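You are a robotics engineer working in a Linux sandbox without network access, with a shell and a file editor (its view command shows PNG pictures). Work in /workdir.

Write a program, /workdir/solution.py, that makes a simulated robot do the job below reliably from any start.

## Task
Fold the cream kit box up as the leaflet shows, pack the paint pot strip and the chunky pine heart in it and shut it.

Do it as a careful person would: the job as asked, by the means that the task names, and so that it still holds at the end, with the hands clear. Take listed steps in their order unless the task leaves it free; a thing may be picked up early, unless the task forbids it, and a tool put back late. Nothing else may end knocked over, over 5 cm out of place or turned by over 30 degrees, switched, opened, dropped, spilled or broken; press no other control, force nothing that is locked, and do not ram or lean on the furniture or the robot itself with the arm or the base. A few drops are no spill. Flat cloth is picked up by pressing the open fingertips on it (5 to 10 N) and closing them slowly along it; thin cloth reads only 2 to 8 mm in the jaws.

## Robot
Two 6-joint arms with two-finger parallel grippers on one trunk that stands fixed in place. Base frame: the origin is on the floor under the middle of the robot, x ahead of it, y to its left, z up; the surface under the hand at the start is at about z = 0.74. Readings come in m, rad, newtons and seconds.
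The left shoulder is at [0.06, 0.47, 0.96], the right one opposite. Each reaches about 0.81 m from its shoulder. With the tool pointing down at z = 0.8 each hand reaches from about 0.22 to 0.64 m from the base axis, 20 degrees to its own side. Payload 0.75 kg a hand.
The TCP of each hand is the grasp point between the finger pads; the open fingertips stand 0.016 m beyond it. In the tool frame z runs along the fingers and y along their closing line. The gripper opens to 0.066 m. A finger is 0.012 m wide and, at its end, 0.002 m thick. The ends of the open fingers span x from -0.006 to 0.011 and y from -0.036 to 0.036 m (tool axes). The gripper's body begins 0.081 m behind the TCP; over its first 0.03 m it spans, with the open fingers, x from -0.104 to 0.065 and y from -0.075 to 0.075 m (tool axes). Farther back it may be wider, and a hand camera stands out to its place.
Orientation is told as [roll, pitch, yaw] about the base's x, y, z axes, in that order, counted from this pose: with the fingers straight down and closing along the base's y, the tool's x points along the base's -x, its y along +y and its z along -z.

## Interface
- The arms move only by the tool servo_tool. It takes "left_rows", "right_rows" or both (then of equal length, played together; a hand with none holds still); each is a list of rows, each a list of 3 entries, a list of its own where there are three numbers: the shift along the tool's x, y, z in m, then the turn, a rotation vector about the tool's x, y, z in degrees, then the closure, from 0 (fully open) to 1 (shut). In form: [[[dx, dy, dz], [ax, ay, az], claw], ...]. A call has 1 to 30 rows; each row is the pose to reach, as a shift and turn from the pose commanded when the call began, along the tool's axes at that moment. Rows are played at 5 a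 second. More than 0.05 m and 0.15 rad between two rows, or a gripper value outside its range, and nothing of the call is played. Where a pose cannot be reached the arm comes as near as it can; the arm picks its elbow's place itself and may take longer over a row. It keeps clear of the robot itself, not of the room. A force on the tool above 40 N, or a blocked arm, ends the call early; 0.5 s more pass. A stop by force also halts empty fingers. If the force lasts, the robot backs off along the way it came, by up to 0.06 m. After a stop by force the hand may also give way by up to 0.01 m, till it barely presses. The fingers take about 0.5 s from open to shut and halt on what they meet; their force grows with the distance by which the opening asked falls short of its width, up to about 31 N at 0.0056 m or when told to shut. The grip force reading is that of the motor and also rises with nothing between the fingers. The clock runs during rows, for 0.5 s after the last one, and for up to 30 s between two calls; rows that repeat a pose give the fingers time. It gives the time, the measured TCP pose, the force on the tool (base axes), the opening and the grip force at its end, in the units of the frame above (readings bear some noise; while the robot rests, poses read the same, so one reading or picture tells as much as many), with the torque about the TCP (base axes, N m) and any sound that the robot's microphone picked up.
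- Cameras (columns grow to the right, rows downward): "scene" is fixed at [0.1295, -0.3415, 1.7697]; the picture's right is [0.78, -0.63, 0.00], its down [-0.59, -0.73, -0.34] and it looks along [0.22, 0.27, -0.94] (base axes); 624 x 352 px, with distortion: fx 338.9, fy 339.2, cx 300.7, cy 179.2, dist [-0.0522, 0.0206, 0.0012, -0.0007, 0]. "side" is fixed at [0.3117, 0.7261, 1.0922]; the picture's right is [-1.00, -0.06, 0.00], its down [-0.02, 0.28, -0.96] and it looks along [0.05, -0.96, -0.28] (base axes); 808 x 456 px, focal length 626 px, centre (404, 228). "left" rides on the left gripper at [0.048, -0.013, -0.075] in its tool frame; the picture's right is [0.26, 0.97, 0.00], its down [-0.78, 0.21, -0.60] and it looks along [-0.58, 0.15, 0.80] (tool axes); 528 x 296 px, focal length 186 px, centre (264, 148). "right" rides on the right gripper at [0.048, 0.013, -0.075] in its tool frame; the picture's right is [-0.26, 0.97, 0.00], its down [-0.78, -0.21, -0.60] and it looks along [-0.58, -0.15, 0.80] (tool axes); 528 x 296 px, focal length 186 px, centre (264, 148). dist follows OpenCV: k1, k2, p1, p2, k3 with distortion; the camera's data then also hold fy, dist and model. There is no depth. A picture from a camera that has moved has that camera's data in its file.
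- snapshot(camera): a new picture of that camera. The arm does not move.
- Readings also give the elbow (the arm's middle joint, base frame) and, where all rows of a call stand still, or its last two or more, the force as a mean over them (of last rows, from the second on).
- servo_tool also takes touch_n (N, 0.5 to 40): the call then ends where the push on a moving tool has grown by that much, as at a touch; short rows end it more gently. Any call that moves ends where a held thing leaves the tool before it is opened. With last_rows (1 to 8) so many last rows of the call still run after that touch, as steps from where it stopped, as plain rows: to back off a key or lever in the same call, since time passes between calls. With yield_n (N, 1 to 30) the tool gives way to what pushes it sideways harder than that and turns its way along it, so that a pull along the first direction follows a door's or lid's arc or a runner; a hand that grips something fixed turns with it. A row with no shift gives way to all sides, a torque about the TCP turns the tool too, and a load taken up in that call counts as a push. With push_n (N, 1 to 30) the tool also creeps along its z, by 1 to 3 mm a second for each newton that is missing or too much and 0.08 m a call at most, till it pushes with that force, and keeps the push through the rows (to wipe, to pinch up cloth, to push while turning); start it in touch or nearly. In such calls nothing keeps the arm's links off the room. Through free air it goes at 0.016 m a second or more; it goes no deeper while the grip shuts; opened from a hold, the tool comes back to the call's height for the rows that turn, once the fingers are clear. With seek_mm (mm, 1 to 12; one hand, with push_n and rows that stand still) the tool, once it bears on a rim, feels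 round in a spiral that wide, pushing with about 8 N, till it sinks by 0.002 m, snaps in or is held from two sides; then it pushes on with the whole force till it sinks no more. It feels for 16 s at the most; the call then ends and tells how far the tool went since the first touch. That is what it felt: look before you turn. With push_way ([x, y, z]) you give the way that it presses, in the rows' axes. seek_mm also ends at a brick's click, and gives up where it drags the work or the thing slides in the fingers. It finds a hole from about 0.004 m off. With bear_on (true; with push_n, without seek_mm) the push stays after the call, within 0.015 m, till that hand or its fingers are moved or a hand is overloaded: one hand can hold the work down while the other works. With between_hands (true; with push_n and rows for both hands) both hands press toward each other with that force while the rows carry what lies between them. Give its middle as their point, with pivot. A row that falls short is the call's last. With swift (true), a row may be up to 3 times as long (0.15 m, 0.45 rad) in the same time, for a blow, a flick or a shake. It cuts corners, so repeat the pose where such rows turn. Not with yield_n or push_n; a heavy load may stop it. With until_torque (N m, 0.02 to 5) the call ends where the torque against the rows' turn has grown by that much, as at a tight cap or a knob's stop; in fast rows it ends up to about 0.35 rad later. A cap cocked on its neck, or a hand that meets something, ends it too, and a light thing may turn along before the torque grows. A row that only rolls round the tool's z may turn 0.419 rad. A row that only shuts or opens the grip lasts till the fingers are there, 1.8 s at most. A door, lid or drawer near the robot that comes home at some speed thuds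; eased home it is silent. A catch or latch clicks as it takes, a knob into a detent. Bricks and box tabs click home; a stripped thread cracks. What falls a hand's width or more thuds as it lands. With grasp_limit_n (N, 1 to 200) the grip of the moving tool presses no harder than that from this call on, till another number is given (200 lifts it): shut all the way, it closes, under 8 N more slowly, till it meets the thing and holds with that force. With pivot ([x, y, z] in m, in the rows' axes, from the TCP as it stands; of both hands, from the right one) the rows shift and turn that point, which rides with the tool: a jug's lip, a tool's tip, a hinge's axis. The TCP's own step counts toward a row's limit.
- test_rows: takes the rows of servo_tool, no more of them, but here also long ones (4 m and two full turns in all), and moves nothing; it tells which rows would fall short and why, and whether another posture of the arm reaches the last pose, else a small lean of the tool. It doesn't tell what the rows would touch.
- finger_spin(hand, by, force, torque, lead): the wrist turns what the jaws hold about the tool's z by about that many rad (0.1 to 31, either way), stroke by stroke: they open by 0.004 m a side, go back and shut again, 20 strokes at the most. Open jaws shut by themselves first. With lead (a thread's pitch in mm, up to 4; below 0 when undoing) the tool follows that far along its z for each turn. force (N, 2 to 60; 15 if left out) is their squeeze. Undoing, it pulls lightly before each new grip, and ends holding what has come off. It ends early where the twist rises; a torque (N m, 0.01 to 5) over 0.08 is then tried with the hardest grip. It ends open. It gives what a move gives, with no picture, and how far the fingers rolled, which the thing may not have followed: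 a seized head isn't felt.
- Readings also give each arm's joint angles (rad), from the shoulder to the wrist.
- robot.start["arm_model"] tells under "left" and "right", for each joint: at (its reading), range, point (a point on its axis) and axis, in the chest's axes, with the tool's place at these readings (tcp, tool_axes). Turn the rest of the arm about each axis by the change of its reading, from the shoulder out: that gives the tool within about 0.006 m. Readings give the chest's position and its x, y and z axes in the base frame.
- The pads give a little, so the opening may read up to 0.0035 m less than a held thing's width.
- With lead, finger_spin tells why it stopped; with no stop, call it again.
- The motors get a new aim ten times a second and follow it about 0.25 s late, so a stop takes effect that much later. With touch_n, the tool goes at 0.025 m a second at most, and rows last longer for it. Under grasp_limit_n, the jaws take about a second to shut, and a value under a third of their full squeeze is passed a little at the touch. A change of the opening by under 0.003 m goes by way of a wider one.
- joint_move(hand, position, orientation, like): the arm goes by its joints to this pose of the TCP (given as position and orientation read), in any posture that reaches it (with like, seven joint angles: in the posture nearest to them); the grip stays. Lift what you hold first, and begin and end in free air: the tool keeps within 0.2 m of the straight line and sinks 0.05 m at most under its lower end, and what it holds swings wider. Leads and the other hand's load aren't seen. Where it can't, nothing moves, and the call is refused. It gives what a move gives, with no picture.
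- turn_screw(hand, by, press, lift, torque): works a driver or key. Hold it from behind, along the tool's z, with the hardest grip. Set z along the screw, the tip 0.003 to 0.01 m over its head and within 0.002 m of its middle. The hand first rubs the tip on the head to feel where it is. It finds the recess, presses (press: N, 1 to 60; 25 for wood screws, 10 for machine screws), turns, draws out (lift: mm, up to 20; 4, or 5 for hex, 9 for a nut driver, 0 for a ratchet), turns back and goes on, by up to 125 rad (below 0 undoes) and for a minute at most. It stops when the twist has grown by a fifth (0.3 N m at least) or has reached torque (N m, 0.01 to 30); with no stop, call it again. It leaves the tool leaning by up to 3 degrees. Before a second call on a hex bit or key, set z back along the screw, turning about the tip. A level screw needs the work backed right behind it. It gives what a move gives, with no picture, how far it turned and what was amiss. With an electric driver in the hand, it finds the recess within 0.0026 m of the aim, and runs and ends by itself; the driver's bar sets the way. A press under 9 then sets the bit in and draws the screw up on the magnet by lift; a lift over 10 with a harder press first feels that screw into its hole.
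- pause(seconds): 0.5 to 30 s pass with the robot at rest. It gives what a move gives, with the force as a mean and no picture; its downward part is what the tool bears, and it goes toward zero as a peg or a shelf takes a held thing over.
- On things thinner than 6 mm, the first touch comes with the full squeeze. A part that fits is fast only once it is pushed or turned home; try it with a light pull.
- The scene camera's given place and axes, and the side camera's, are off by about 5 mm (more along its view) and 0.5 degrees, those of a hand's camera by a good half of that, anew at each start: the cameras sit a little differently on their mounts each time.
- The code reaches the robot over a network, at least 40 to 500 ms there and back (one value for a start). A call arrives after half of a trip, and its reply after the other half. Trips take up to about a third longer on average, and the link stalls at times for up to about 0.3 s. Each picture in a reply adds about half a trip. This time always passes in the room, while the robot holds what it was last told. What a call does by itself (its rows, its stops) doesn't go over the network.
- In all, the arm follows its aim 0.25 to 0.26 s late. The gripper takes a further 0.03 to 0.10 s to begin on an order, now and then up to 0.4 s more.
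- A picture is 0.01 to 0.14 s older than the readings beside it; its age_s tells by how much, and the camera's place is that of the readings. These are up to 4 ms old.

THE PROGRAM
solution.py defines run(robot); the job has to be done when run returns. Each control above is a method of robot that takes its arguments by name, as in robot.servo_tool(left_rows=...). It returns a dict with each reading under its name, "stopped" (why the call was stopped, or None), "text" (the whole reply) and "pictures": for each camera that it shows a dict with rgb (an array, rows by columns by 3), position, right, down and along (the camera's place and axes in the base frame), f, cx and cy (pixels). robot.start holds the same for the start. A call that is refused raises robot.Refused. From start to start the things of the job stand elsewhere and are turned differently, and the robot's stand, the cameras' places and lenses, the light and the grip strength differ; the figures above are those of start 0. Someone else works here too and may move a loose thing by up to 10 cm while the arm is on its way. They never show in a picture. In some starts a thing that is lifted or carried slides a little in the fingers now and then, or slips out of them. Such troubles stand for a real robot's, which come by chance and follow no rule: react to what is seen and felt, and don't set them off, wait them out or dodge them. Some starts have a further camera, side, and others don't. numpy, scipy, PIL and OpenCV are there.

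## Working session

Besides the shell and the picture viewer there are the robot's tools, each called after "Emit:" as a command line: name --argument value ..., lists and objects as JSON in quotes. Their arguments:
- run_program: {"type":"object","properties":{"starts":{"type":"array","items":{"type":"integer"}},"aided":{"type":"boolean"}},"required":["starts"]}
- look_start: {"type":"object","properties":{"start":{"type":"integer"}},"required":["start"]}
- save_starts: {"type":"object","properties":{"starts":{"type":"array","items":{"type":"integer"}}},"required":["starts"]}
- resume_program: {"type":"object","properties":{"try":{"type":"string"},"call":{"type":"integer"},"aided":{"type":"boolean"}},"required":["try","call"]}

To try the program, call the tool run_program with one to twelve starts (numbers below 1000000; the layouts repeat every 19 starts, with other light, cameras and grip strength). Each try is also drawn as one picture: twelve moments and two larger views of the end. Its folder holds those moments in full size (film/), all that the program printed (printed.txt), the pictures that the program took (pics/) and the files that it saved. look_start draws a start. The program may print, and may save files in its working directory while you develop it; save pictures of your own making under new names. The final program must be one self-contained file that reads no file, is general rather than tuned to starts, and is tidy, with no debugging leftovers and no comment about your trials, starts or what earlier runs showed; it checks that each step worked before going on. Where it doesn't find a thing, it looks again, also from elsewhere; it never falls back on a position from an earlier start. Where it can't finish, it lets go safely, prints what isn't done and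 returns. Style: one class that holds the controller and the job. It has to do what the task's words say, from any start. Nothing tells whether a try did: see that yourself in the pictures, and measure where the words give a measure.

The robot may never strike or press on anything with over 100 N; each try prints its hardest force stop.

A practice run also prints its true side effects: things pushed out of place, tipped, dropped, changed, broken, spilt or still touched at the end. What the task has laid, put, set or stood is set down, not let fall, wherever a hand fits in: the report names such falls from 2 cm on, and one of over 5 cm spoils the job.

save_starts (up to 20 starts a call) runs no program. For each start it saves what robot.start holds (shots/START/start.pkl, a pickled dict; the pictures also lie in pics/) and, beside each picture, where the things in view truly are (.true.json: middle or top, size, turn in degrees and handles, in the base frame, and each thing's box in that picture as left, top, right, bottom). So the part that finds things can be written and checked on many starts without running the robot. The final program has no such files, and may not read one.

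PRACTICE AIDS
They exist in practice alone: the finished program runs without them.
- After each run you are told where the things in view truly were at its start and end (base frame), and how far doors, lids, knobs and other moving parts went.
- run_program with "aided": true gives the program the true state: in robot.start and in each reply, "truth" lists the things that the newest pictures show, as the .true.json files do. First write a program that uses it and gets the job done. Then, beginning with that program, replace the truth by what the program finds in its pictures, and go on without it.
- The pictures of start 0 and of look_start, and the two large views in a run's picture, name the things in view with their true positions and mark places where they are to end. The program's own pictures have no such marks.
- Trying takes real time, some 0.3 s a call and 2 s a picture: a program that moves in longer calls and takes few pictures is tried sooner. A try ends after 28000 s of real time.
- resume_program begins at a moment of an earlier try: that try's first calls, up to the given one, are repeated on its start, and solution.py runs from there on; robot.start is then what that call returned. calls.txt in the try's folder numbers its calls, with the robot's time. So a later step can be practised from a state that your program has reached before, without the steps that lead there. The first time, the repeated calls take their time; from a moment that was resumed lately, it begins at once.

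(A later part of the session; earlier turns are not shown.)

```bash
cd /workdir; ls; wc -l core.py see.py job.py dev.py solution.py; cat solution.py; cat show.sh
```

```text
__pycache__
cal.pkl
core.py
dev.py
err10.pkl
exp_pinch.py
fold.py
geo.py
job.py
last.sh
lib.py
mont.py
pics
runs
see.py
shots
show.sh
solution.py
start0
t.py
t2.py
t3.py
t4.py
t5.py
t6.py
t7.py
t8.py
t9.py
v
vis.py
  188 core.py
  293 see.py
  424 job.py
   60 dev.py
    5 solution.py
  970 total
import sys; sys.path.insert(0,'/workdir')
from job import *
def run(robot):
    j=Job.__new__(Job); j.restore(robot,'070',484)
    j.close_lid()
#!/bin/bash
# show.sh [cam] [n] [cols] [scale]
d=$(/workdir/last.sh); sed 's/  */ /g;s/, 0.741//;s/\[ /[/g' $d/log.txt | sed "s/ | .*box=/ | /" | grep -v "check True" | cut -c1-200
[ -n "$1" ] && python3 /workdir/mont.py /workdir/v/a.png ${3:-4} ${4:-0.7} $(ls $d/pics/*.png | grep -v '/000_' | grep -E "$1" | tail -${2:-4})
exit 0
```

```bash
cd /workdir; cat job.py
```

```text
from dev import *
SIDE = {"left": 1, "right": -1}
sind = lambda a: np.sin(np.radians(a))
cosd = lambda a: np.cos(np.radians(a))


def facing(hand, spin=0, lean=0, pitch=0):
    """Tool axes: spun so that the camera is toward the other hand at 90, the wrist leaning to the own side and back."""
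    return about(Y, -pitch) @ about(X, -SIDE[hand] * lean) @ about(Z, SIDE[hand] * spin) @ DOWN


class Job(Dev, See, Core):
    def __init__(self, robot):
        super().__init__(robot)
        self.mount, self.sights, self.fingers = {}, [], {}

    def both(self, ways, **options):
        return self.play({hand: self.route(hand, legs, 0.04, 0.12) for hand, legs in ways.items()}, **options)

    def aside(self, hand):
        return np.array([0.3, 0.36 * SIDE[hand], 0.96]), facing(hand, 20), 0, np.zeros(6)

    def begin(self):
        for hand in HANDS:
            self.fingers[hand] = self.find_fingers(hand, self.look(hand, self.robot.start["pictures"][hand]))
            self.error[hand][9:] = self.fingers[hand][0]
            self.jump(hand, self.joints(hand))
        self.both({hand: [self.aside(hand)] for hand in HANDS})
        self.box, score = self.match_blank(View(self.call("snapshot", camera="scene")["pictures"]["scene"]))

    def study(self, hand, y, poses):
        for spin, lean, pitch, x, out, z in poses:
            self.both({hand: [(np.array([x, y + SIDE[hand] * out, TABLE + z]), facing(hand, spin, lean, pitch), 0)]})
            ok = self.sight(hand, self.look(hand))
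            self.note("sight", hand, ok, self.fit)
        self.calibrate()
        self.note("cal", self.believed(), self.angles(), "rms", self.fit[0][30:].std().round(2), np.round(self.error[hand] * np.r_[[57.3] * 6, [1000] * 6, [57.3] * 3], 1))

    def spot(self, x, y, z=0, panel="floor"):
        """The base frame place of a point of the box, given in mm on a panel of the drawing and above its inner face."""
        R, t = frames(self.box)[panel]
        return t + R @ np.array([x, y, z + 1]) / 1000

    def upright(self, hand, spin=0, lean=0, pitch=0):
        return about(Z, self.box["yaw"] - 180) @ facing(hand, spin, lean, pitch)

    def touch(self, hand, force=4):
        """From just above a surface, presses on it with this force and no more."""
        p, R = self.tip(hand, self.aim[hand])
        self.move(hand, (p, R, None, np.r_[-4 * Z, 0, 0, 0]))
        p[2] = self.tip(hand)[0][2]
        self.move(hand, (p, R, None, np.r_[-force * Z, 0, 0, 0]))

    def hold_down(self, hand, at, R, claw=0.0, force=20):
        """Sets both fingertips on the card and presses."""
        at = at + Z * 0.005 * abs(R[2, 0])
        self.go(**{hand: (at + 0.03 * Z, R, claw)})
        self.move(hand, (at,), step=0.008)
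        self.touch(hand, force)
        self.stat("hold", hand)

    def let_up(self, hand, by=0.04):
        p = self.tip(hand, self.aim[hand])[0]
        self.move(hand, (p + 0.002 * Z, None, None, np.zeros(6)), (p + 0.012 * Z,), (p + by * Z,))

    def drag(self, hand, x, y, yaw):
        p, R = self.tip(hand)
        spin = about(Z, yaw - self.box["yaw"])
        goal = np.array([x, y, 0]) + spin @ (p - [self.box["x"], self.box["y"], 0])
        aim = np.r_[goal[:2], self.tip(hand, self.aim[hand])[0][2]]
        for _ in range(4):
            self.move(hand, (aim, spin @ R), step=0.012, swing=0.05)
            miss = (goal - self.tip(hand)[0]) * [1, 1, 0]
            if np.linalg.norm(miss) < 0.003:
                break
            aim = aim + miss * min(1, 0.015 / np.linalg.norm(miss))
        self.stat("dragged", hand)
        self.move(hand, (np.r_[self.tip(hand)[0][:2], aim[2]],))
        self.box.update(x=x, y=y, yaw=yaw); self.told=None

    def check(self, hands, doubts={}, reaches=(14, 8, 4, 2)):
        views = [self.look(hand) for hand in hands]
        self.cheat()
        ok = self.locate(views, {"x": 0.01, "y": 0.01, "yaw": 3, **doubts}, reaches) or True
        self.note("check", ok, self.fit, self.believed(), "|", self.angles())
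        return ok

    def crease(self, name, along, R):
        """Gives the pose of a hand by where one fingertip is, in mm out from the panel's crease and above the card."""
        panel = PANELS[name]
        B, t = frames(self.box)["floor"]
        out = B @ panel["way"]
        origin = t + B @ (panel["at"] + along / 1000 * np.abs(np.cross(Z, panel["way"]))) + Z * (CARD / 2 + 0.005 * abs(R[2, 0]))

        def pose(finger, u, z, gap=66, tilt=0, force=0, pull=0):
            arm = (cosd(tilt) * out + sind(tilt) * Z) * finger * gap / 2000
            push = -force * Z - pull * out
            return origin + (u * out + z * Z) / 1000 - arm, about(np.cross(out, Z), tilt) @ R, 1 - gap / 66, np.r_[push, np.cross(arm, push)]
        self.st = lambda tag, hand: self.tips(tag, hand, origin, out)
        return pose

    def tips(self, tag, hand, origin, out):
        p, R = self.tip(hand)
        y = R[:, 1] * np.sign(R[:, 1] @ out)
        M = np.array([out, Z])
        g = self.now[hand + "_opening"]
        self.note(tag, "in", mm(M @ (p - y * g / 2 - origin)), "out", mm(M @ (p + y * g / 2 - origin)), f"tilt {np.degrees(np.arcsin(y[2])):.1f}",
                  "F", np.round(M @ self.now[hand + "_wrist_force"]), mm(g), self.now[hand + "_grip_force"], self.angles())

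    def posture(self, hand, p, R):
        """The arm's joints for a pose, with the wrist in its usual posture."""
        shoulder = self.arm[hand]["point"][0]
        waist = SIDE[hand] * -np.arctan2(p[1] - shoulder[1], p[0] - shoulder[0])
        found = [self.solve(hand, p, R, np.array([waist, 0.4, 1.7, 0, 0.9, roll])) for roll in (-2, 0, 2)]
        return min(found, key=lambda f: 1000 * f[1] + abs(f[0][3]))

    def strain(self, hand, ways):
        """How hard the arm finds these poses, one after the other."""
        q, miss = self.posture(hand, *ways[0][:2])
        cost = 1000 * miss + 0.1 * abs(q[5])
        for way in ways[1:]:
            last, (q, miss) = q, self.solve(hand, *way[:2], q)
            cost += 1000 * miss + 0.1 * abs(q - last).max() + 10 * max(abs(q[5]) - 2.9, 0)
        return cost

    def travel(self, hand, way, height=0.09):
        """The rows that take a hand up, across by its joints and down to a pose."""
        p, R = self.tip(hand, self.aim[hand])
        rows = self.route(hand, [(np.r_[p[:2], max(p[2], TABLE + height)], R, None, np.zeros(6))], 0.04)
        over = np.r_[way[0][:2], max(way[0][2], TABLE + height)]
        start, end = rows[-1][0], self.posture(hand, over, way[1])[0]
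        n = int(max(np.linalg.norm(over - p) / 0.04, abs(end - start).max() / 0.13, 2)) + 1
        for t in np.arange(1, n + 1) / n:
            q = start + (end - start) * t
            at, facing = self.tip(hand, q)
            if at[2] < TABLE + height:
                q = self.solve(hand, np.r_[at[:2], TABLE + height], facing, q)[0]
            rows.append((q, self.claw[hand] + (way[2] - self.claw[hand]) * t, np.zeros(6)))
        n = int((over[2] - way[0][2]) / 0.025) + 1
        for t in np.arange(1, n + 1) / n:
            rows.append((self.solve(hand, over + (way[0] - over) * t, way[1], rows[-1][0])[0], way[2], np.zeros(6)))
        return rows

    def go(self, **ways):
        return self.play({hand: self.travel(hand, way) for hand, way in ways.items()})

    def shift(self, hand, x, y, yaw=180):
        for _ in range(3):
            if np.hypot(x - self.box["x"], y - self.box["y"]) < 0.006 and abs(yaw - self.box["yaw"]) < 2:
                break
            self.hold_down(hand, self.spot(0, -30 * SIDE[hand]), self.upright(hand, 0), force=8)
            self.drag(hand, x, y, yaw)
            self.let_up(hand, 0.08)
            self.check([hand])
            self.note("shifted", self.believed(), self.fit)

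    def felt(self, hand, name, finger):
        """Where a fingertip is, in mm out from the panel's crease and above the card, and the opening."""
        panel = PANELS[name]
        B, t = frames(self.box)["floor"]
        out = B @ panel["way"]
        p, R = self.tip(hand)
        gap = self.now[hand + "_opening"]
        at = p + finger * R[:, 1] * np.sign(R[:, 1] @ out) * gap / 2 - t - B @ panel["at"]
        return 1000 * at @ out, 1000 * at[2] - 1, 1000 * gap

    def straddle(self, hand, name, along, d, gap, tilt, top, force, first=None):
        """Sets one fingertip on the card, d mm inside a crease, with the other one beyond the panel's edge."""
        first = first or d - 3
        spin = 90 if PANELS[name]["way"][0] else 0
        spin = min((spin, spin - 180, spin + 180), key=lambda spin: self.strain(
            hand, [self.crease(name, along, self.upright(hand, spin))(-1, -d, 0, 60, t) for t in np.linspace(tilt, top, 4)]))
        self.go(**{hand: self.crease(name, along, self.upright(hand, spin))(-1, -first, 70, gap, tilt)})
        assert self.check([hand])
        pose = self.crease(name, along, self.upright(hand, spin))
        self.play({hand: self.route(hand, [pose(-1, -first, 25, gap, tilt), pose(-1, -d + 3, 10, gap, tilt)], 0.02)
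                   + [self.route(hand, [pose(-1, -d, z, gap, tilt, f)])[-1] for z, f in ((5, 0), (1, 0), (0, force / 2), (0, force))]})
        self.st(f"{name} {self.box.get(name, 0):.0f} d={d:.0f} {spin} down", hand)
        return pose

    def let_go(self, hand, name, pose, top):
        u, z, gap = self.felt(hand, name, -1)
        self.claw[hand] = 1 - gap / 66
        self.move(hand, pose(-1, u, z + 3, gap, top), pose(-1, u, z + 12, min(gap + 10, 66), top - 5), pace=0.2, slips=True)
        self.move(hand, pose(-1, u + 6, 70, 66, 0), grasp_limit_n=200, slips=True)
        assert self.check([hand])
        self.note("left", self.angles())

    def swing(self, hand, name, along, L, angle, tilt):
        """One pad gets under the raised edge and carries the panel round its crease."""
        def path(pose, a):
            def at(a, out=0, up=0):
                lean = min(a, 90 - tilt)
                u, z = L * cosd(lean) - 13 * sind(tilt), max(L * sind(lean) - 13 * cosd(tilt), 4)
                return pose(1, u * cosd(a - lean) - z * sind(a - lean) + out, u * sind(a - lean) + z * cosd(a - lean) + up, 66, -tilt)
            rest = 0.6 * (angle - 12)
            return ([at(a, 12, 45), at(a, 12)], [at(b) for b in np.linspace(a, angle, 14)],
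                    [at(b) for b in np.linspace(angle, rest - 6, 7)[1:]] + [at(rest - 6, 10, 10), at(rest - 6, 10, 45)])
        spin = 90 if PANELS[name]["way"][0] else 0
        spin = min((spin, spin - 180, spin + 180), key=lambda spin: self.strain(
            hand, path(self.crease(name, along, self.upright(hand, spin)), self.angle(name))[1][::4]))
        down, over, back = path(self.crease(name, along, self.upright(hand, spin)), self.angle(name))
        self.go(**{hand: down[0]})
        self.move(hand, down[1], *over, step=0.015)
        self.shot(hand)
        self.st(f"swung {angle:.0f} {spin}", hand)
        self.move(hand, *back, step=0.015)
        assert self.check([hand])
        self.note("left", self.angles())

    def angle(self, name):
        return self.box.get(name, 0) + (self.box.get("ridge", 0) if name == "inner" else 0)

    def pinch(self, hand, name, along, L, top=38, N=17, pull=3):
        a = self.angle(name)
        flat = a < 2.5
        d = min(5, 61 - L) if flat else 61 - L * cosd(a)
        t0 = -2.0 if flat else -1.0 if a < 8 else 0
        pose = self.straddle(hand, name, along, d, min(66, L + d + 6), t0, top, N)
        u, z, gap = self.felt(hand, name, -1)
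        width = L * cosd(a) - u
        if flat:
            for tight in (width - 2.5, width - 5.7):
                self.move(hand, (*pose(-1, u, z, width, t0)[:2], 1 - tight / 66, pose(-1, u, z, width, t0, N, pull)[3]), pace=0.07)
                if self.now[hand + "_grip_force"] > 4:
                    break
        else:
            way = pose(-1, u, z, width, t0, N, pull)
            self.play({hand: [(self.solve(hand, *way[:2])[0], 1, way[3])] * 4}, grasp_limit_n=5)
        self.st("shut", hand)
        u, z, gap = self.felt(hand, name, -1)
        ways = []
        for t in np.arange(t0 + 1, top, 1.5 if flat else 2.5):
            rise = L * sind(a)
            shrink = 0 if flat else (np.sqrt(L * L - (rise - u * sind(t)) ** 2) - u * cosd(t)) - (L * cosd(a) - u)
            ways.append(pose(-1, u, z + 2 * sind(t), gap + shrink, t, N, pull))
        self.move(hand, *[(p, R, None, load) for p, R, _, load in ways])
        self.shot(hand)
        self.st("up", hand)
        self.let_go(hand, name, pose, top)

    def sweep(self, hand, name, along, L, angle, top=24, N=13, pull=3):
        a = self.angle(name)
        d = min(62 - L * cosd(a), 0.95 * L)
        pose = self.straddle(hand, name, along, d, 66, 2, top, N)
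        u, z, gap = self.felt(hand, name, -1)
        z += 2 * sind(top)
        angle = min(angle, 87 + top + np.degrees(np.arcsin(min(-u * cosd(top) / L, 1))))
        end = (-u * sind(angle) + z * cosd(angle)) / sind(angle - top) - 1
        self.move(hand, *[pose(-1, u, z, min(0.65 * L - u * cosd(t), 62), t, N, pull) for t in np.linspace(2, top, 3)],
                  pose(-1, u, z, end, top, N, pull), pace=0.08)
        self.shot(hand)
        self.st(f"swept {angle:.0f} {end:.0f}", hand)
        self.let_go(hand, name, pose, top)

    def bend(self, hand, name, along, L, rest):
        for _ in range(8):
            a = self.angle(name)
            if a > rest - 4:
                return
            if a < 40:
                self.pinch(hand, name, along, L)
            else:
                self.sweep(hand, name, along, L, 18 + rest / 0.6)

    def hold_floor(self, hand):
        self.hold_down(hand, self.spot(0, -118 * SIDE[hand]), self.upright(hand, 90, 15), claw=0.6, force=10)

    def fold_ear(self, hand, name, rest):
        """Takes the ear by its top edge and turns it about its crease."""
        panel, side = PANELS[name], PANELS[name]["parent"]

        def pose(angle, flip, up=0, gap=0):
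            B, t = frames({**self.box, name: angle})[name]
            top = B @ PANELS[side]["way"]
            at = t + B @ (PANELS[side]["at"] + PANELS[side]["way"] * (0.041 + up / 1000) + panel["way"] * 0.113)
            return at + 0.003 * np.cross(flip * B[:, 2], -top), np.array([np.cross(flip * B[:, 2], -top), flip * B[:, 2], -top]).T, 1 - gap / 66

        first, end = self.box.get(name, 0), 14 + rest / 0.6
        turns = np.linspace(first, end, 12)
        flip = min((1, -1), key=lambda flip: self.strain(hand, [pose(a, flip) for a in turns]) + max(-pose(a, flip)[1][0, 0] for a in turns))
        self.go(**{hand: pose(first, flip, 45, 40)})
        assert self.check([hand])
        self.move(hand, pose(first, flip, 0, 40), step=0.02)
        self.move(hand, pose(first, flip), pace=0.15)
        self.stat("grip", hand)
        self.move(hand, *[pose(a, flip) for a in turns[1:]], swing=0.13)
        self.shot(hand)
        self.stat("ear", hand)
        self.move(hand, *[pose(a, flip) for a in np.linspace(end, rest, 6)[1:]], swing=0.13)
        self.move(hand, pose(rest, flip, 0, 30), pose(rest, flip, 60, 66), pace=0.15)
        assert self.check([hand])
        self.note("left", self.angles())
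        assert self.box[name] > rest - 15

    def raise_front(self):
        """Lifts the front wall by the inner wall, which stands up from its end."""
        pose = self.crease("front", 0, self.upright("left"))
        self.go(left=pose(0, 60, 35, 40))
        self.move("left", pose(0, 58.3, 35, 0), pace=0.15)
        self.st("gripped", "left")
        ways = []
        for a in np.linspace(0, 66, 9)[1:]:
            tilt = 0.25 * a
            ways.append(pose(0, 58.3 * cosd(a) - 36 * sind(tilt), 58.3 * sind(a) + 36 * cosd(tilt) - 1, 0, tilt))
        self.move("left", *ways)
        self.shot("left")
        self.st("raised", "left")
        self.move("left", pose(0, 30, 88, 50, 10), pose(0, 35, 105, 66), pace=0.15)
        self.shot("left")
        self.st("raised", "left")

    def roll_front(self):
        """One pad scoops the front wall upright; then the other finger folds the inner wall down against it."""
        pose = self.crease("front", 0, self.upright("left"))
        self.move("left", pose(-1, 50, 110, 66, -45), pose(1, 46 + 45, 10 + 45, 66, -45), pose(1, 46, 10, 66, -45), step=0.02)
        self.move("left", *[pose(1, 48 * cosd(a), 48 * sind(a), 66, -45) for a in np.linspace(20, 90, 8)])
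        self.shot("left")
        self.st("upright", "left")
        ways = []
        for low, u, z in ((46, 31, 74), (36, 34, 59), (28, 34, 47), (26, 28, 35), (26, 17, 28), (26, 7, 25)):
            ways.append(pose(1, 1, low, np.hypot(u + 1, z - low), -np.degrees(np.arctan2(z - low, u + 1))))
        for way in ways:
            self.move("left", way, pace=0.1, step=0.008)
            self.shot("left")
            self.st("clamp", "left")
        self.move("left", pose(1, 12, 26, 34), pose(1, 12, 90, 34))
        self.shot("left", "scene")
        self.st("free", "left")

    def by_edge(self, name, x, y, angles, gap=0, flip=1, up=0, slant=0):
        """The pose in which the fingers come along the lid from its far end and take a panel at this point."""
        B, t = frames({**self.box, **angles})[name]
        R = about(B[:, 2], -slant) @ np.array([flip * B[:, 0], flip * B[:, 2], -B[:, 1]]).T
        return t + B @ np.array([x, y, 0]) / 1000 - R[:, 2] * up / 1000, R, 1 - gap / 66

    def by_flap(self, back, lid, flap, gap=0, up=0):
        return self.by_edge("flap", 0, 316, dict(back=back, lid=lid, flap=flap), gap, 1, up)

    def lead_lid(self, *stops):
        path = [a for first, last in zip(stops, stops[1:]) for a in np.linspace(first, last, int(abs(np.subtract(last, first)).max() / 10) + 2)[1:]]
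        return self.move("right", *[self.by_flap(*a) for a in path], slips=True)

    def raise_lid(self):
        p, R, claw = self.by_flap(0, 3, 32, 52)
        out = frames(self.box)["floor"][0][:, 1]
        self.go(right=(p + 0.018 * out + 0.02 * Z, R, claw))
        self.move("right", (p + 0.018 * out,), (p,), step=0.008)
        self.shot("right"); self.stat("under", "right")
        self.move("right", self.by_flap(0, 3, 32), pace=0.15)
        self.shot("right"); self.stat("grip", "right")
        self.lead_lid((0, 3, 32), (0, 60, 10), (0, 105, -15), (45, 60, -15), (85, 36, -26), (28, 38, 0))
        self.move("right", self.by_flap(28, 38, 0, 66), self.by_flap(28, 38, 0, 66, 50), pace=0.15, slips=True)
        self.check(["right"]); self.shot("left", "scene"); self.stat("free", "right")

    def fold_wing(self, name, rest):
        sign, was = PANELS[name]["way"][0], np.array([self.box["back"], self.box["lid"]])
        first, end = self.box.get(name, 0), 18 + rest / 0.6

        def pose(angle, flip, up=0, gap=0):
            back, lid = was + ([34, 42] - was) * min((angle - first) / 75, 1)
            return self.by_edge(name, 107 * sign, 254, {name: angle, "back": back, "lid": lid}, gap, flip, up, 20 * sign)
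        turns = np.linspace(first, end, 12)
        flip = min((1, -1), key=lambda flip: self.strain("right", [pose(first, flip, 100), pose(first, flip, 45)] + [pose(a, flip) for a in turns]))
        self.note("flip", flip, [round(self.strain("right", [pose(a, f) for a in turns]), 2) for f in (1, -1)])
        self.play({"right": self.travel("right", pose(first, flip, 45, 50), 0.24)})
        self.check(["right"])
        self.move("right", pose(first, flip, 0, 50), step=0.02)
        self.move("right", pose(first, flip), pace=0.15)
        self.shot("right"); self.stat("grip", "right")
        assert self.move("right", *[pose(a, flip) for a in turns[1:]], swing=0.13)
        self.shot("right", "scene"); self.stat("wing", "right")
        self.move("right", *[pose(a, flip) for a in np.linspace(end, rest, 6)[1:]], swing=0.13)
        self.move("right", pose(rest, flip, 0, 30), pose(rest, flip, 60, 40), pace=0.15)
        self.check(["right"]); self.stat("free", "right")

    def fold_flap(self, rest):
        now = [self.box.get(name, 0) for name in ("back", "lid", "flap")]
        self.play({"right": self.travel("right", self.by_flap(*now, 50, 40), 0.28)})
        self.check(["right"])
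        self.move("right", self.by_flap(*now, 50), step=0.02)
        self.move("right", self.by_flap(*now), pace=0.15)
        self.shot("right"); self.stat("grip", "right")
        self.lead_lid(now, (10, 25, 50), (0, 15, 13 + rest / 0.6))
        self.shot("right"); self.stat("flap", "right")
        self.lead_lid((0, 15, 13 + rest / 0.6), (18, 45, rest - 20))
        self.move("right", self.by_flap(18, 45, rest - 20, 40), self.by_flap(18, 45, rest - 20, 40, 40), pace=0.15, slips=True)
        self.check(["right"]); self.shot("scene"); self.stat("free", "right")

    def close_lid(self):
        def astride(y, z, gap=0, lean=50):
            return self.spot(0, y + gap / 2 * cosd(lean), z - gap / 2 * sind(lean)), self.upright("right", 0, lean), 1 - gap / 66
        poke = lambda y, z, lean: (self.spot(0, y, z), self.upright("left", 0, lean), 1)

        def step(hand, *ways):
            assert self.move(hand, *ways, step=0.012, pace=0.12, slips=True)
            self.shot(hand); self.stat("tuck", hand)
            assert np.linalg.norm(self.tip(hand)[0] - ways[-1][0]) < 0.012
        self.play({"left": self.travel("left", poke(-100, 35, 45), 0.11), "right": self.travel("right", astride(300, 70), 0.26)})
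        self.move("left", poke(-82, 35, 45))
        step("right", astride(230, 85), astride(180, 105), astride(135, 95), astride(135, 70))
        step("right", astride(140, 52), astride(125, 52))
        step("right", astride(110, 65, 10), astride(95, 73, 30))
        step("right", astride(76, 77, 50))
        step("right", astride(60, 78, 58))
        step("right", astride(48, 76, 66))
        step("right", astride(36, 74, 66, 41))
        self.keep("astride")
        step("left", poke(-100, 35, 45), poke(-125, 50, 35), poke(-120, 81, 28))
        step("left", poke(-98, 81, 30), poke(-85, 70, 35))
        step("left", poke(-72, 64, 40), poke(-63, 62, 45))
        self.shot("right")
        step("right", astride(28, 62, 66, 30))
        step("left", poke(-100, 72, 45))
        step("right", astride(24, 52, 66, 20))
        step("left", poke(-90, 90, 35), poke(-58, 75, 30), poke(-58, 52, 30))
        step("right", astride(34, 65, 66, 20), astride(60, 140, 66, 20))
        step("left", poke(-58, 70, 30), poke(-80, 140, 30))
        self.robot.pause(seconds=5)
        self.shot("left", "right", "scene"); self.stat("off", "right")


POSES = [(0, 0, -20, 0.30, 0, 0.16), (60, 20, 0, 0.34, 0.02, 0.12), (95, 0, 20, 0.40, 0.10, 0.10), (105, 25, 0, 0.36, 0.03, 0.11),
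         (-60, 10, 0, 0.31, 0.12, 0.12), (-90, 30, -10, 0.33, 0.0, 0.09), (0, 30, 10, 0.33, 0.0, 0.09)]
```

```bash
cd /workdir; cat core.py dev.py
```

```text
import re
import numpy as np
from scipy.spatial.transform import Rotation

HANDS = ("left", "right")
JOINTS = [0, 1, 3, 4, 5, 6]
DOWN = np.diag([-1.0, 1.0, -1.0])
TIP = np.array([0.003, 0, 0.0175])
GAP = 0.066
PLAY = np.radians([0.14, 0.8, 0.48, 0.1, 0.22, 0.2])
SAG = np.radians(0.128)
GIVE = np.radians([0.85, 0.25, 0.22, 0.6, 0.4, 1.2])


def unit(v):
    v = np.asarray(v, float)
    return v / np.linalg.norm(v)


def turn(w):
    """Rotation matrix of a rotation vector."""
    a = np.sqrt(w[0] ** 2 + w[1] ** 2 + w[2] ** 2)
    if a < 1e-12:
        return np.eye(3)
    k = np.array([[0, -w[2], w[1]], [w[2], 0, -w[0]], [-w[1], w[0], 0]]) / a
    return np.eye(3) + np.sin(a) * k + (1 - np.cos(a)) * k @ k


def about(axis, degrees):
    return turn(unit(axis) * np.radians(degrees))


def rotvec(R):
    return Rotation.from_matrix(R).as_rotvec()


class Core:
    def __init__(self, robot):
        self.robot = robot
        self.now = {k: v for k, v in robot.start.items() if k != "pictures"}
        self.arm = {}
        chest = np.array(robot.start["chest position"])
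        for hand in HANDS:
            m = robot.start["arm_model"][hand]
            self.arm[hand] = dict(
                at=np.array(m["at"])[JOINTS], range=np.array(m["range"])[JOINTS],
                point=np.array(m["point"])[JOINTS] + chest, axis=[unit(m["axis"][j]) for j in JOINTS],
                tcp=np.array(m["tcp"]) + chest, axes=Rotation.from_matrix(np.array(m["tool_axes"]).T).as_matrix())
        self.error = {h: np.zeros(15) for h in HANDS}
        self.aim = {h: self.arm[h]["at"].copy() for h in HANDS}
        self.lead = {h: np.zeros(6) for h in HANDS}
        self.sent = {h: self.reading(h) for h in HANDS}
        self.claw = {h: 0.0 for h in HANDS}
        self.load = {h: np.zeros(6) for h in HANDS}
        self.bent = {h: self.aim[h].copy() for h in HANDS}

    def chain(self, hand, q):
        arm = self.arm[hand]
        R, t, points, axes = np.eye(3), np.zeros(3), [], []
        for point, axis, angle in zip(arm["point"], arm["axis"], q - arm["at"]):
            points.append(R @ point + t)
            axes.append(R @ axis)
            R = R @ turn(axis * angle)
            t = points[-1] - R @ point
        return R @ arm["tcp"] + t, R @ arm["axes"], np.array(points), np.array(axes)

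    def inverse(self, hand, p, R, q):
        low, high = self.arm[hand]["range"].T
        for _ in range(40):
            at, facing, points, axes = self.chain(hand, q)
            miss = np.r_[p - at, 0.2 * rotvec(R @ facing.T)]
            if np.linalg.norm(miss) < 2e-5:
                break
            J = np.hstack([np.cross(axes, at - points), 0.2 * axes]).T
            step = np.linalg.solve(J.T @ J + 2e-5 * np.eye(6), J.T @ miss)
            q = np.clip(q + step * min(1, 0.3 / np.abs(step).max()), low + 0.02, high - 0.02)
        return q, np.linalg.norm(miss)

    def sag(self, hand, q):
        """How far the arm's own weight bends each joint."""
        p, R, points, axes = self.chain(hand, q)
        loads = [(1, 0.8, 0.3 * points[1] + 0.7 * points[2]), (2, 0.35, (points[2] + points[3]) / 2),
                 (3, 0.4, (points[3] + points[4]) / 2), (5, 0.67, p - 0.118 * R[:, 2])]
        return SAG * np.array([sum(np.cross(at - points[i], [0, 0, -9.81 * kg]) @ axes[i] for link, kg, at in loads if link >= i)
                               for i in range(6)])

    def reading(self, hand):
        return (np.array(self.now[hand + "_position"]),
                Rotation.from_euler("xyz", self.now[hand + "_orientation"]).as_matrix() @ DOWN)

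    def joints(self, hand):
        return self.inverse(hand, *self.reading(hand), np.array(self.now[hand + "_joint angles"])[JOINTS])[0]

    def tip(self, hand, q=None):
        p, R = self.chain(hand, (self.joints(hand) if q is None else q) + self.error[hand][:6])[:2]
        return p + R @ TIP + self.error[hand][6:9], R

    def solve(self, hand, p, R, q=None):
        offset = self.error[hand][:6]
        q, miss = self.inverse(hand, p - R @ TIP - self.error[hand][6:9], R, (self.aim[hand] if q is None else q) + offset)
        return q - offset, miss

    def route(self, hand, ways, step=0.03, swing=0.1, pace=0.34):
        """Joint rows along straight legs through (place, axes, closure, wrench); None keeps what is."""
        q, claw, load = self.aim[hand], self.claw[hand], self.load[hand]
        p, R = self.tip(hand, q)
        rows = []
        for way in ways:
            p1, R1, claw1, load1 = [a if a is not None else b for a, b in zip((*way, None, None, None), (p, R, claw, load))]
            w = rotvec(R.T @ R1)
            n = int(max(np.linalg.norm(p1 - p) / step, np.linalg.norm(w) / swing, abs(claw1 - claw) / pace,
                        np.linalg.norm(load1 - load) / 8) + 0.999) or 1
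            for t in np.arange(1, n + 1) / n:
                q, miss = self.solve(hand, p + (p1 - p) * t, R @ turn(w * t), q)
                if miss > 0.002:
                    self.note("short", hand, np.round(p + (p1 - p) * t, 3), round(miss, 4), np.round(np.degrees(q)))
                    assert miss < 0.006
                rows.append((q, claw + (claw1 - claw) * t, load + (load1 - load) * t))
            p, R, claw, load = np.array(p1), R1, claw1, load1
        if claw != self.claw[hand] and len(rows) > 1:
            claws = [self.claw[hand]] + [row[1] for row in rows]
            rows = [(q, claw, load) for (q, _, load), claw in zip(rows + rows[-1:], claws)]
        return rows

    def command(self, hand, q, claw, load):
        """The pose to ask for, so that the soft arm gets to q and pushes with the wrench load."""
        p, R, points, axes = self.chain(hand, q)
        bent = q + GIVE * (np.hstack([np.cross(axes, p + R @ TIP - points), axes]) @ load)
        self.lead[hand] = np.clip(self.lead[hand] + 4 * (bent - self.bent[hand]), -PLAY, PLAY)
        self.aim[hand], self.bent[hand], self.claw[hand], self.load[hand] = q, bent, claw, load
        return self.chain(hand, bent + self.lead[hand] - self.sag(hand, q))[:2]

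    def play(self, routes, slips=False, **options):
        """Plays the routes of one or both hands together; tells whether they ran to their end."""
        claws = {hand: self.claw[hand] for hand in routes}
        steps = [{hand: (*self.command(hand, *rows[min(i, len(rows) - 1)]), rows[min(i, len(rows) - 1)][1]) for hand, rows in routes.items()}
                 for i in range(max(len(rows) for rows in routes.values()))]
        while steps:
            last, sent = {hand: (*self.sent[hand], claws[hand]) for hand in routes}, []
            while steps and len(sent) < 30:
                spins = {h: rotvec(last[h][1].T @ steps[0][h][1]) for h in routes}
                parts = int(max(max(np.linalg.norm(steps[0][h][0] - last[h][0]) / 0.049, np.linalg.norm(spins[h]) / 0.148) for h in routes)) + 1
                last = steps.pop(0) if parts == 1 else {h: (p + (steps[0][h][0] - p) / parts, R @ turn(spins[h] / parts), claw + (steps[0][h][2] - claw) / parts)
                                                        for h, (p, R, claw) in last.items()}
                sent.append(last)
            call = {}
            for hand in routes:
                p0, R0 = self.sent[hand]
                call[hand + "_rows"] = [[(R0.T @ (p - p0)).tolist(), np.degrees(rotvec(R0.T @ R)).tolist(), float(np.clip(claw, 0, 1))]
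                                        for p, R, claw in [step[hand] for step in sent]]
                self.sent[hand], claws[hand] = last[hand][:2], last[hand][2]
            reply = self.call("servo_tool", **call, **options)
            if any("out of reach" in key for key in reply):
                for hand in routes:
                    self.jump(hand, self.joints(hand))
                return False
            if reply["stopped"]:
                row = re.search(r"stopped in row (\d+)", reply["text"])
                if slips and row and "held thing" in reply["text"]:
                    steps = sent[int(row[1]) - 1:] + steps
                    for hand in routes:
                        self.sent[hand], claws[hand] = self.reading(hand), steps[0][hand][2]
                    continue
                for hand in routes:
                    self.rest(hand, self.reading(hand), self.joints(hand))
                return False
        return True

    def rest(self, hand, pose, q):
        self.sent[hand], self.aim[hand], self.bent[hand] = pose, q, q
        self.lead[hand], self.load[hand] = np.zeros(6), np.zeros(6)

    def call(self, name, **arguments):
        reply = getattr(self.robot, name)(**arguments)
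        self.now.update(reply)
        return reply

    def move(self, hand, *ways, step=0.03, swing=0.1, pace=0.34, **options):
        return self.play({hand: self.route(hand, ways, step, swing, pace)}, **options)

    def jump(self, hand, q):
        p, R = self.chain(hand, q - self.sag(hand, q))[:2]
        self.call("joint_move", hand=hand, position=p.tolist(), orientation=Rotation.from_matrix(R @ DOWN).as_euler("xyz").tolist(),
                  like=np.insert(q, 2, 0).tolist())
        self.rest(hand, (p, R), q)

    def note(self, *a):
        pass
import pickle, numpy as np, os, glob
from see import *
np.set_printoptions(suppress=True,linewidth=200)
def mm(v): return np.round(np.array(v)*1000,1)
NAME={'right side':'right side','left side':'left side','right front ear':'right front ear','left front ear':'left front ear','right back ear':'right back ear','left back ear':'left back ear','front wall':'front','wall top':'ridge','inner wall':'inner','back wall':'back','lid':'lid','right lid wing':'right wing','left lid wing':'left wing','lid flap':'flap'}
def short(n): return n if ' ' not in n else n[0].upper()+n.split()[1][0]
def draw(S,view,box,name):
    im=cv2.resize(view.rgb[...,::-1],None,fx=2,fy=2,interpolation=cv2.INTER_CUBIC)
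    names,pts,nr,backed=S.rim_points(view,box)
    for u,b in zip(view.project(S.placed(frames(box),names,pts)),backed):
        if abs(u).max()<2000: cv2.circle(im,(int(u[0]*2+1),int(u[1]*2+1)),1,(255,0,0) if b else (0,0,255),-1)
    cv2.imwrite(name,im)
class Dev:
    calls=0
    def note(s,*a):
        if a[0]=='short':
            if getattr(s,'shorted',-1)==s.calls: return
            s.shorted=s.calls
        with open('log.txt','a') as f: print(f"[{s.calls} {s.now.get('t'):.0f}]",*a,file=f)
    def call(s,name,**k):
        s.calls+=1; r=super().call(name,**k)
        for key in r:
            if not key.startswith(('left_','right_','chest','left joints','right joints')) and key not in('t','text','stopped','truth','pictures','taken','stops so far'): s.note('REPLY',key[:24],str(r[key])[:90])
        if name=='snapshot':
            with open('pics.pkl','ab') as f: pickle.dump(dict(call=s.calls,cam=k['camera'],pic=r['pictures'][k['camera']],now={a:b for a,b in s.now.items() if a not in('pictures','text','arm_model')},box=dict(getattr(s,'box',{})),error=s.error),f)
        return r
    def things(s): return {t['name'].replace('cream kit box ',''):t for t in s.now.get('truth',[])}
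    def true_angles(s): t=s.things(); return {v:t[k]['now'] for k,v in NAME.items() if k in t}
    def angles(s):
        b=s.things().get('cream kit box',{})
        return ' '.join(f"{short(k)}={v:.0f}" for k,v in s.true_angles().items() if abs(v)>0.6)+(f" box={b['centre'][0]*1000:.0f},{b['centre'][1]*1000:.0f},{b['yaw']%360:.0f}" if b else '')+(f" tilt={b.get('tilt')}" if b.get('tilt') else '')
    def believed(s): b=s.box; return f"{b['x']*1000:.1f},{b['y']*1000:.1f},{b['yaw']:.1f} "+' '.join(f"{short(k)}={v:.0f}" for k,v in b.items() if k in PANELS and abs(v)>0.6)
    def cheat(s):
        s.box.update(s.true_angles()); b=s.things().get('cream kit box')
        if b:
            new=np.array([*b['centre'][:2],b['yaw']%360])
            if getattr(s,'told',None) is not None:
                for k,d in zip(('x','y','yaw'),new-s.told): s.box[k]+=d
            s.told=new
    def shot(s,*cams):
        for c in cams: s.call('snapshot',camera=c)
    def stat(s,tag,hand):
        p,R=s.tip(hand); a,Ra=s.tip(hand,s.aim[hand]); B,o=frames(s.box)['floor']; o=o-0.001*Z
        s.note(tag,hand[0],'tip',mm(B.T@(p-o)),'lag',mm(B.T@(p-a)),'F',np.round(B.T@s.now[hand+'_wrist_force']),'op',mm(s.now[hand+'_opening']),s.now[hand+'_grip_force'],s.angles())
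    def dump(s):
        d={k:v for k,v in s.__dict__.items() if k!='robot' and not callable(v)}; d['now']={k:v for k,v in s.now.items() if k not in('pictures','text')}
        return d
    def auto(s):
        with open('states.pkl','ab') as f: pickle.dump(s.dump(),f)
    def play(s,*a,**k): s.auto(); return super().play(*a,**k)
    def keep(s,name): s.auto(); s.note('KEEP',name)
    def restore(s,robot,path,call=None):
        if call is None: d=pickle.load(open(path,'rb'))
        else: d=[d for d in records(glob.glob(f'/workdir/runs/{path}_*/states.pkl')[0]) if d.get('calls',0)==call][0]
        s.__dict__.update(d); s.robot=robot; s.now.update({k:v for k,v in robot.start.items() if k!='pictures'})
def records(path):
    with open(path,'rb') as f:
        while True:
            try: yield pickle.load(f)
            except EOFError: return
```

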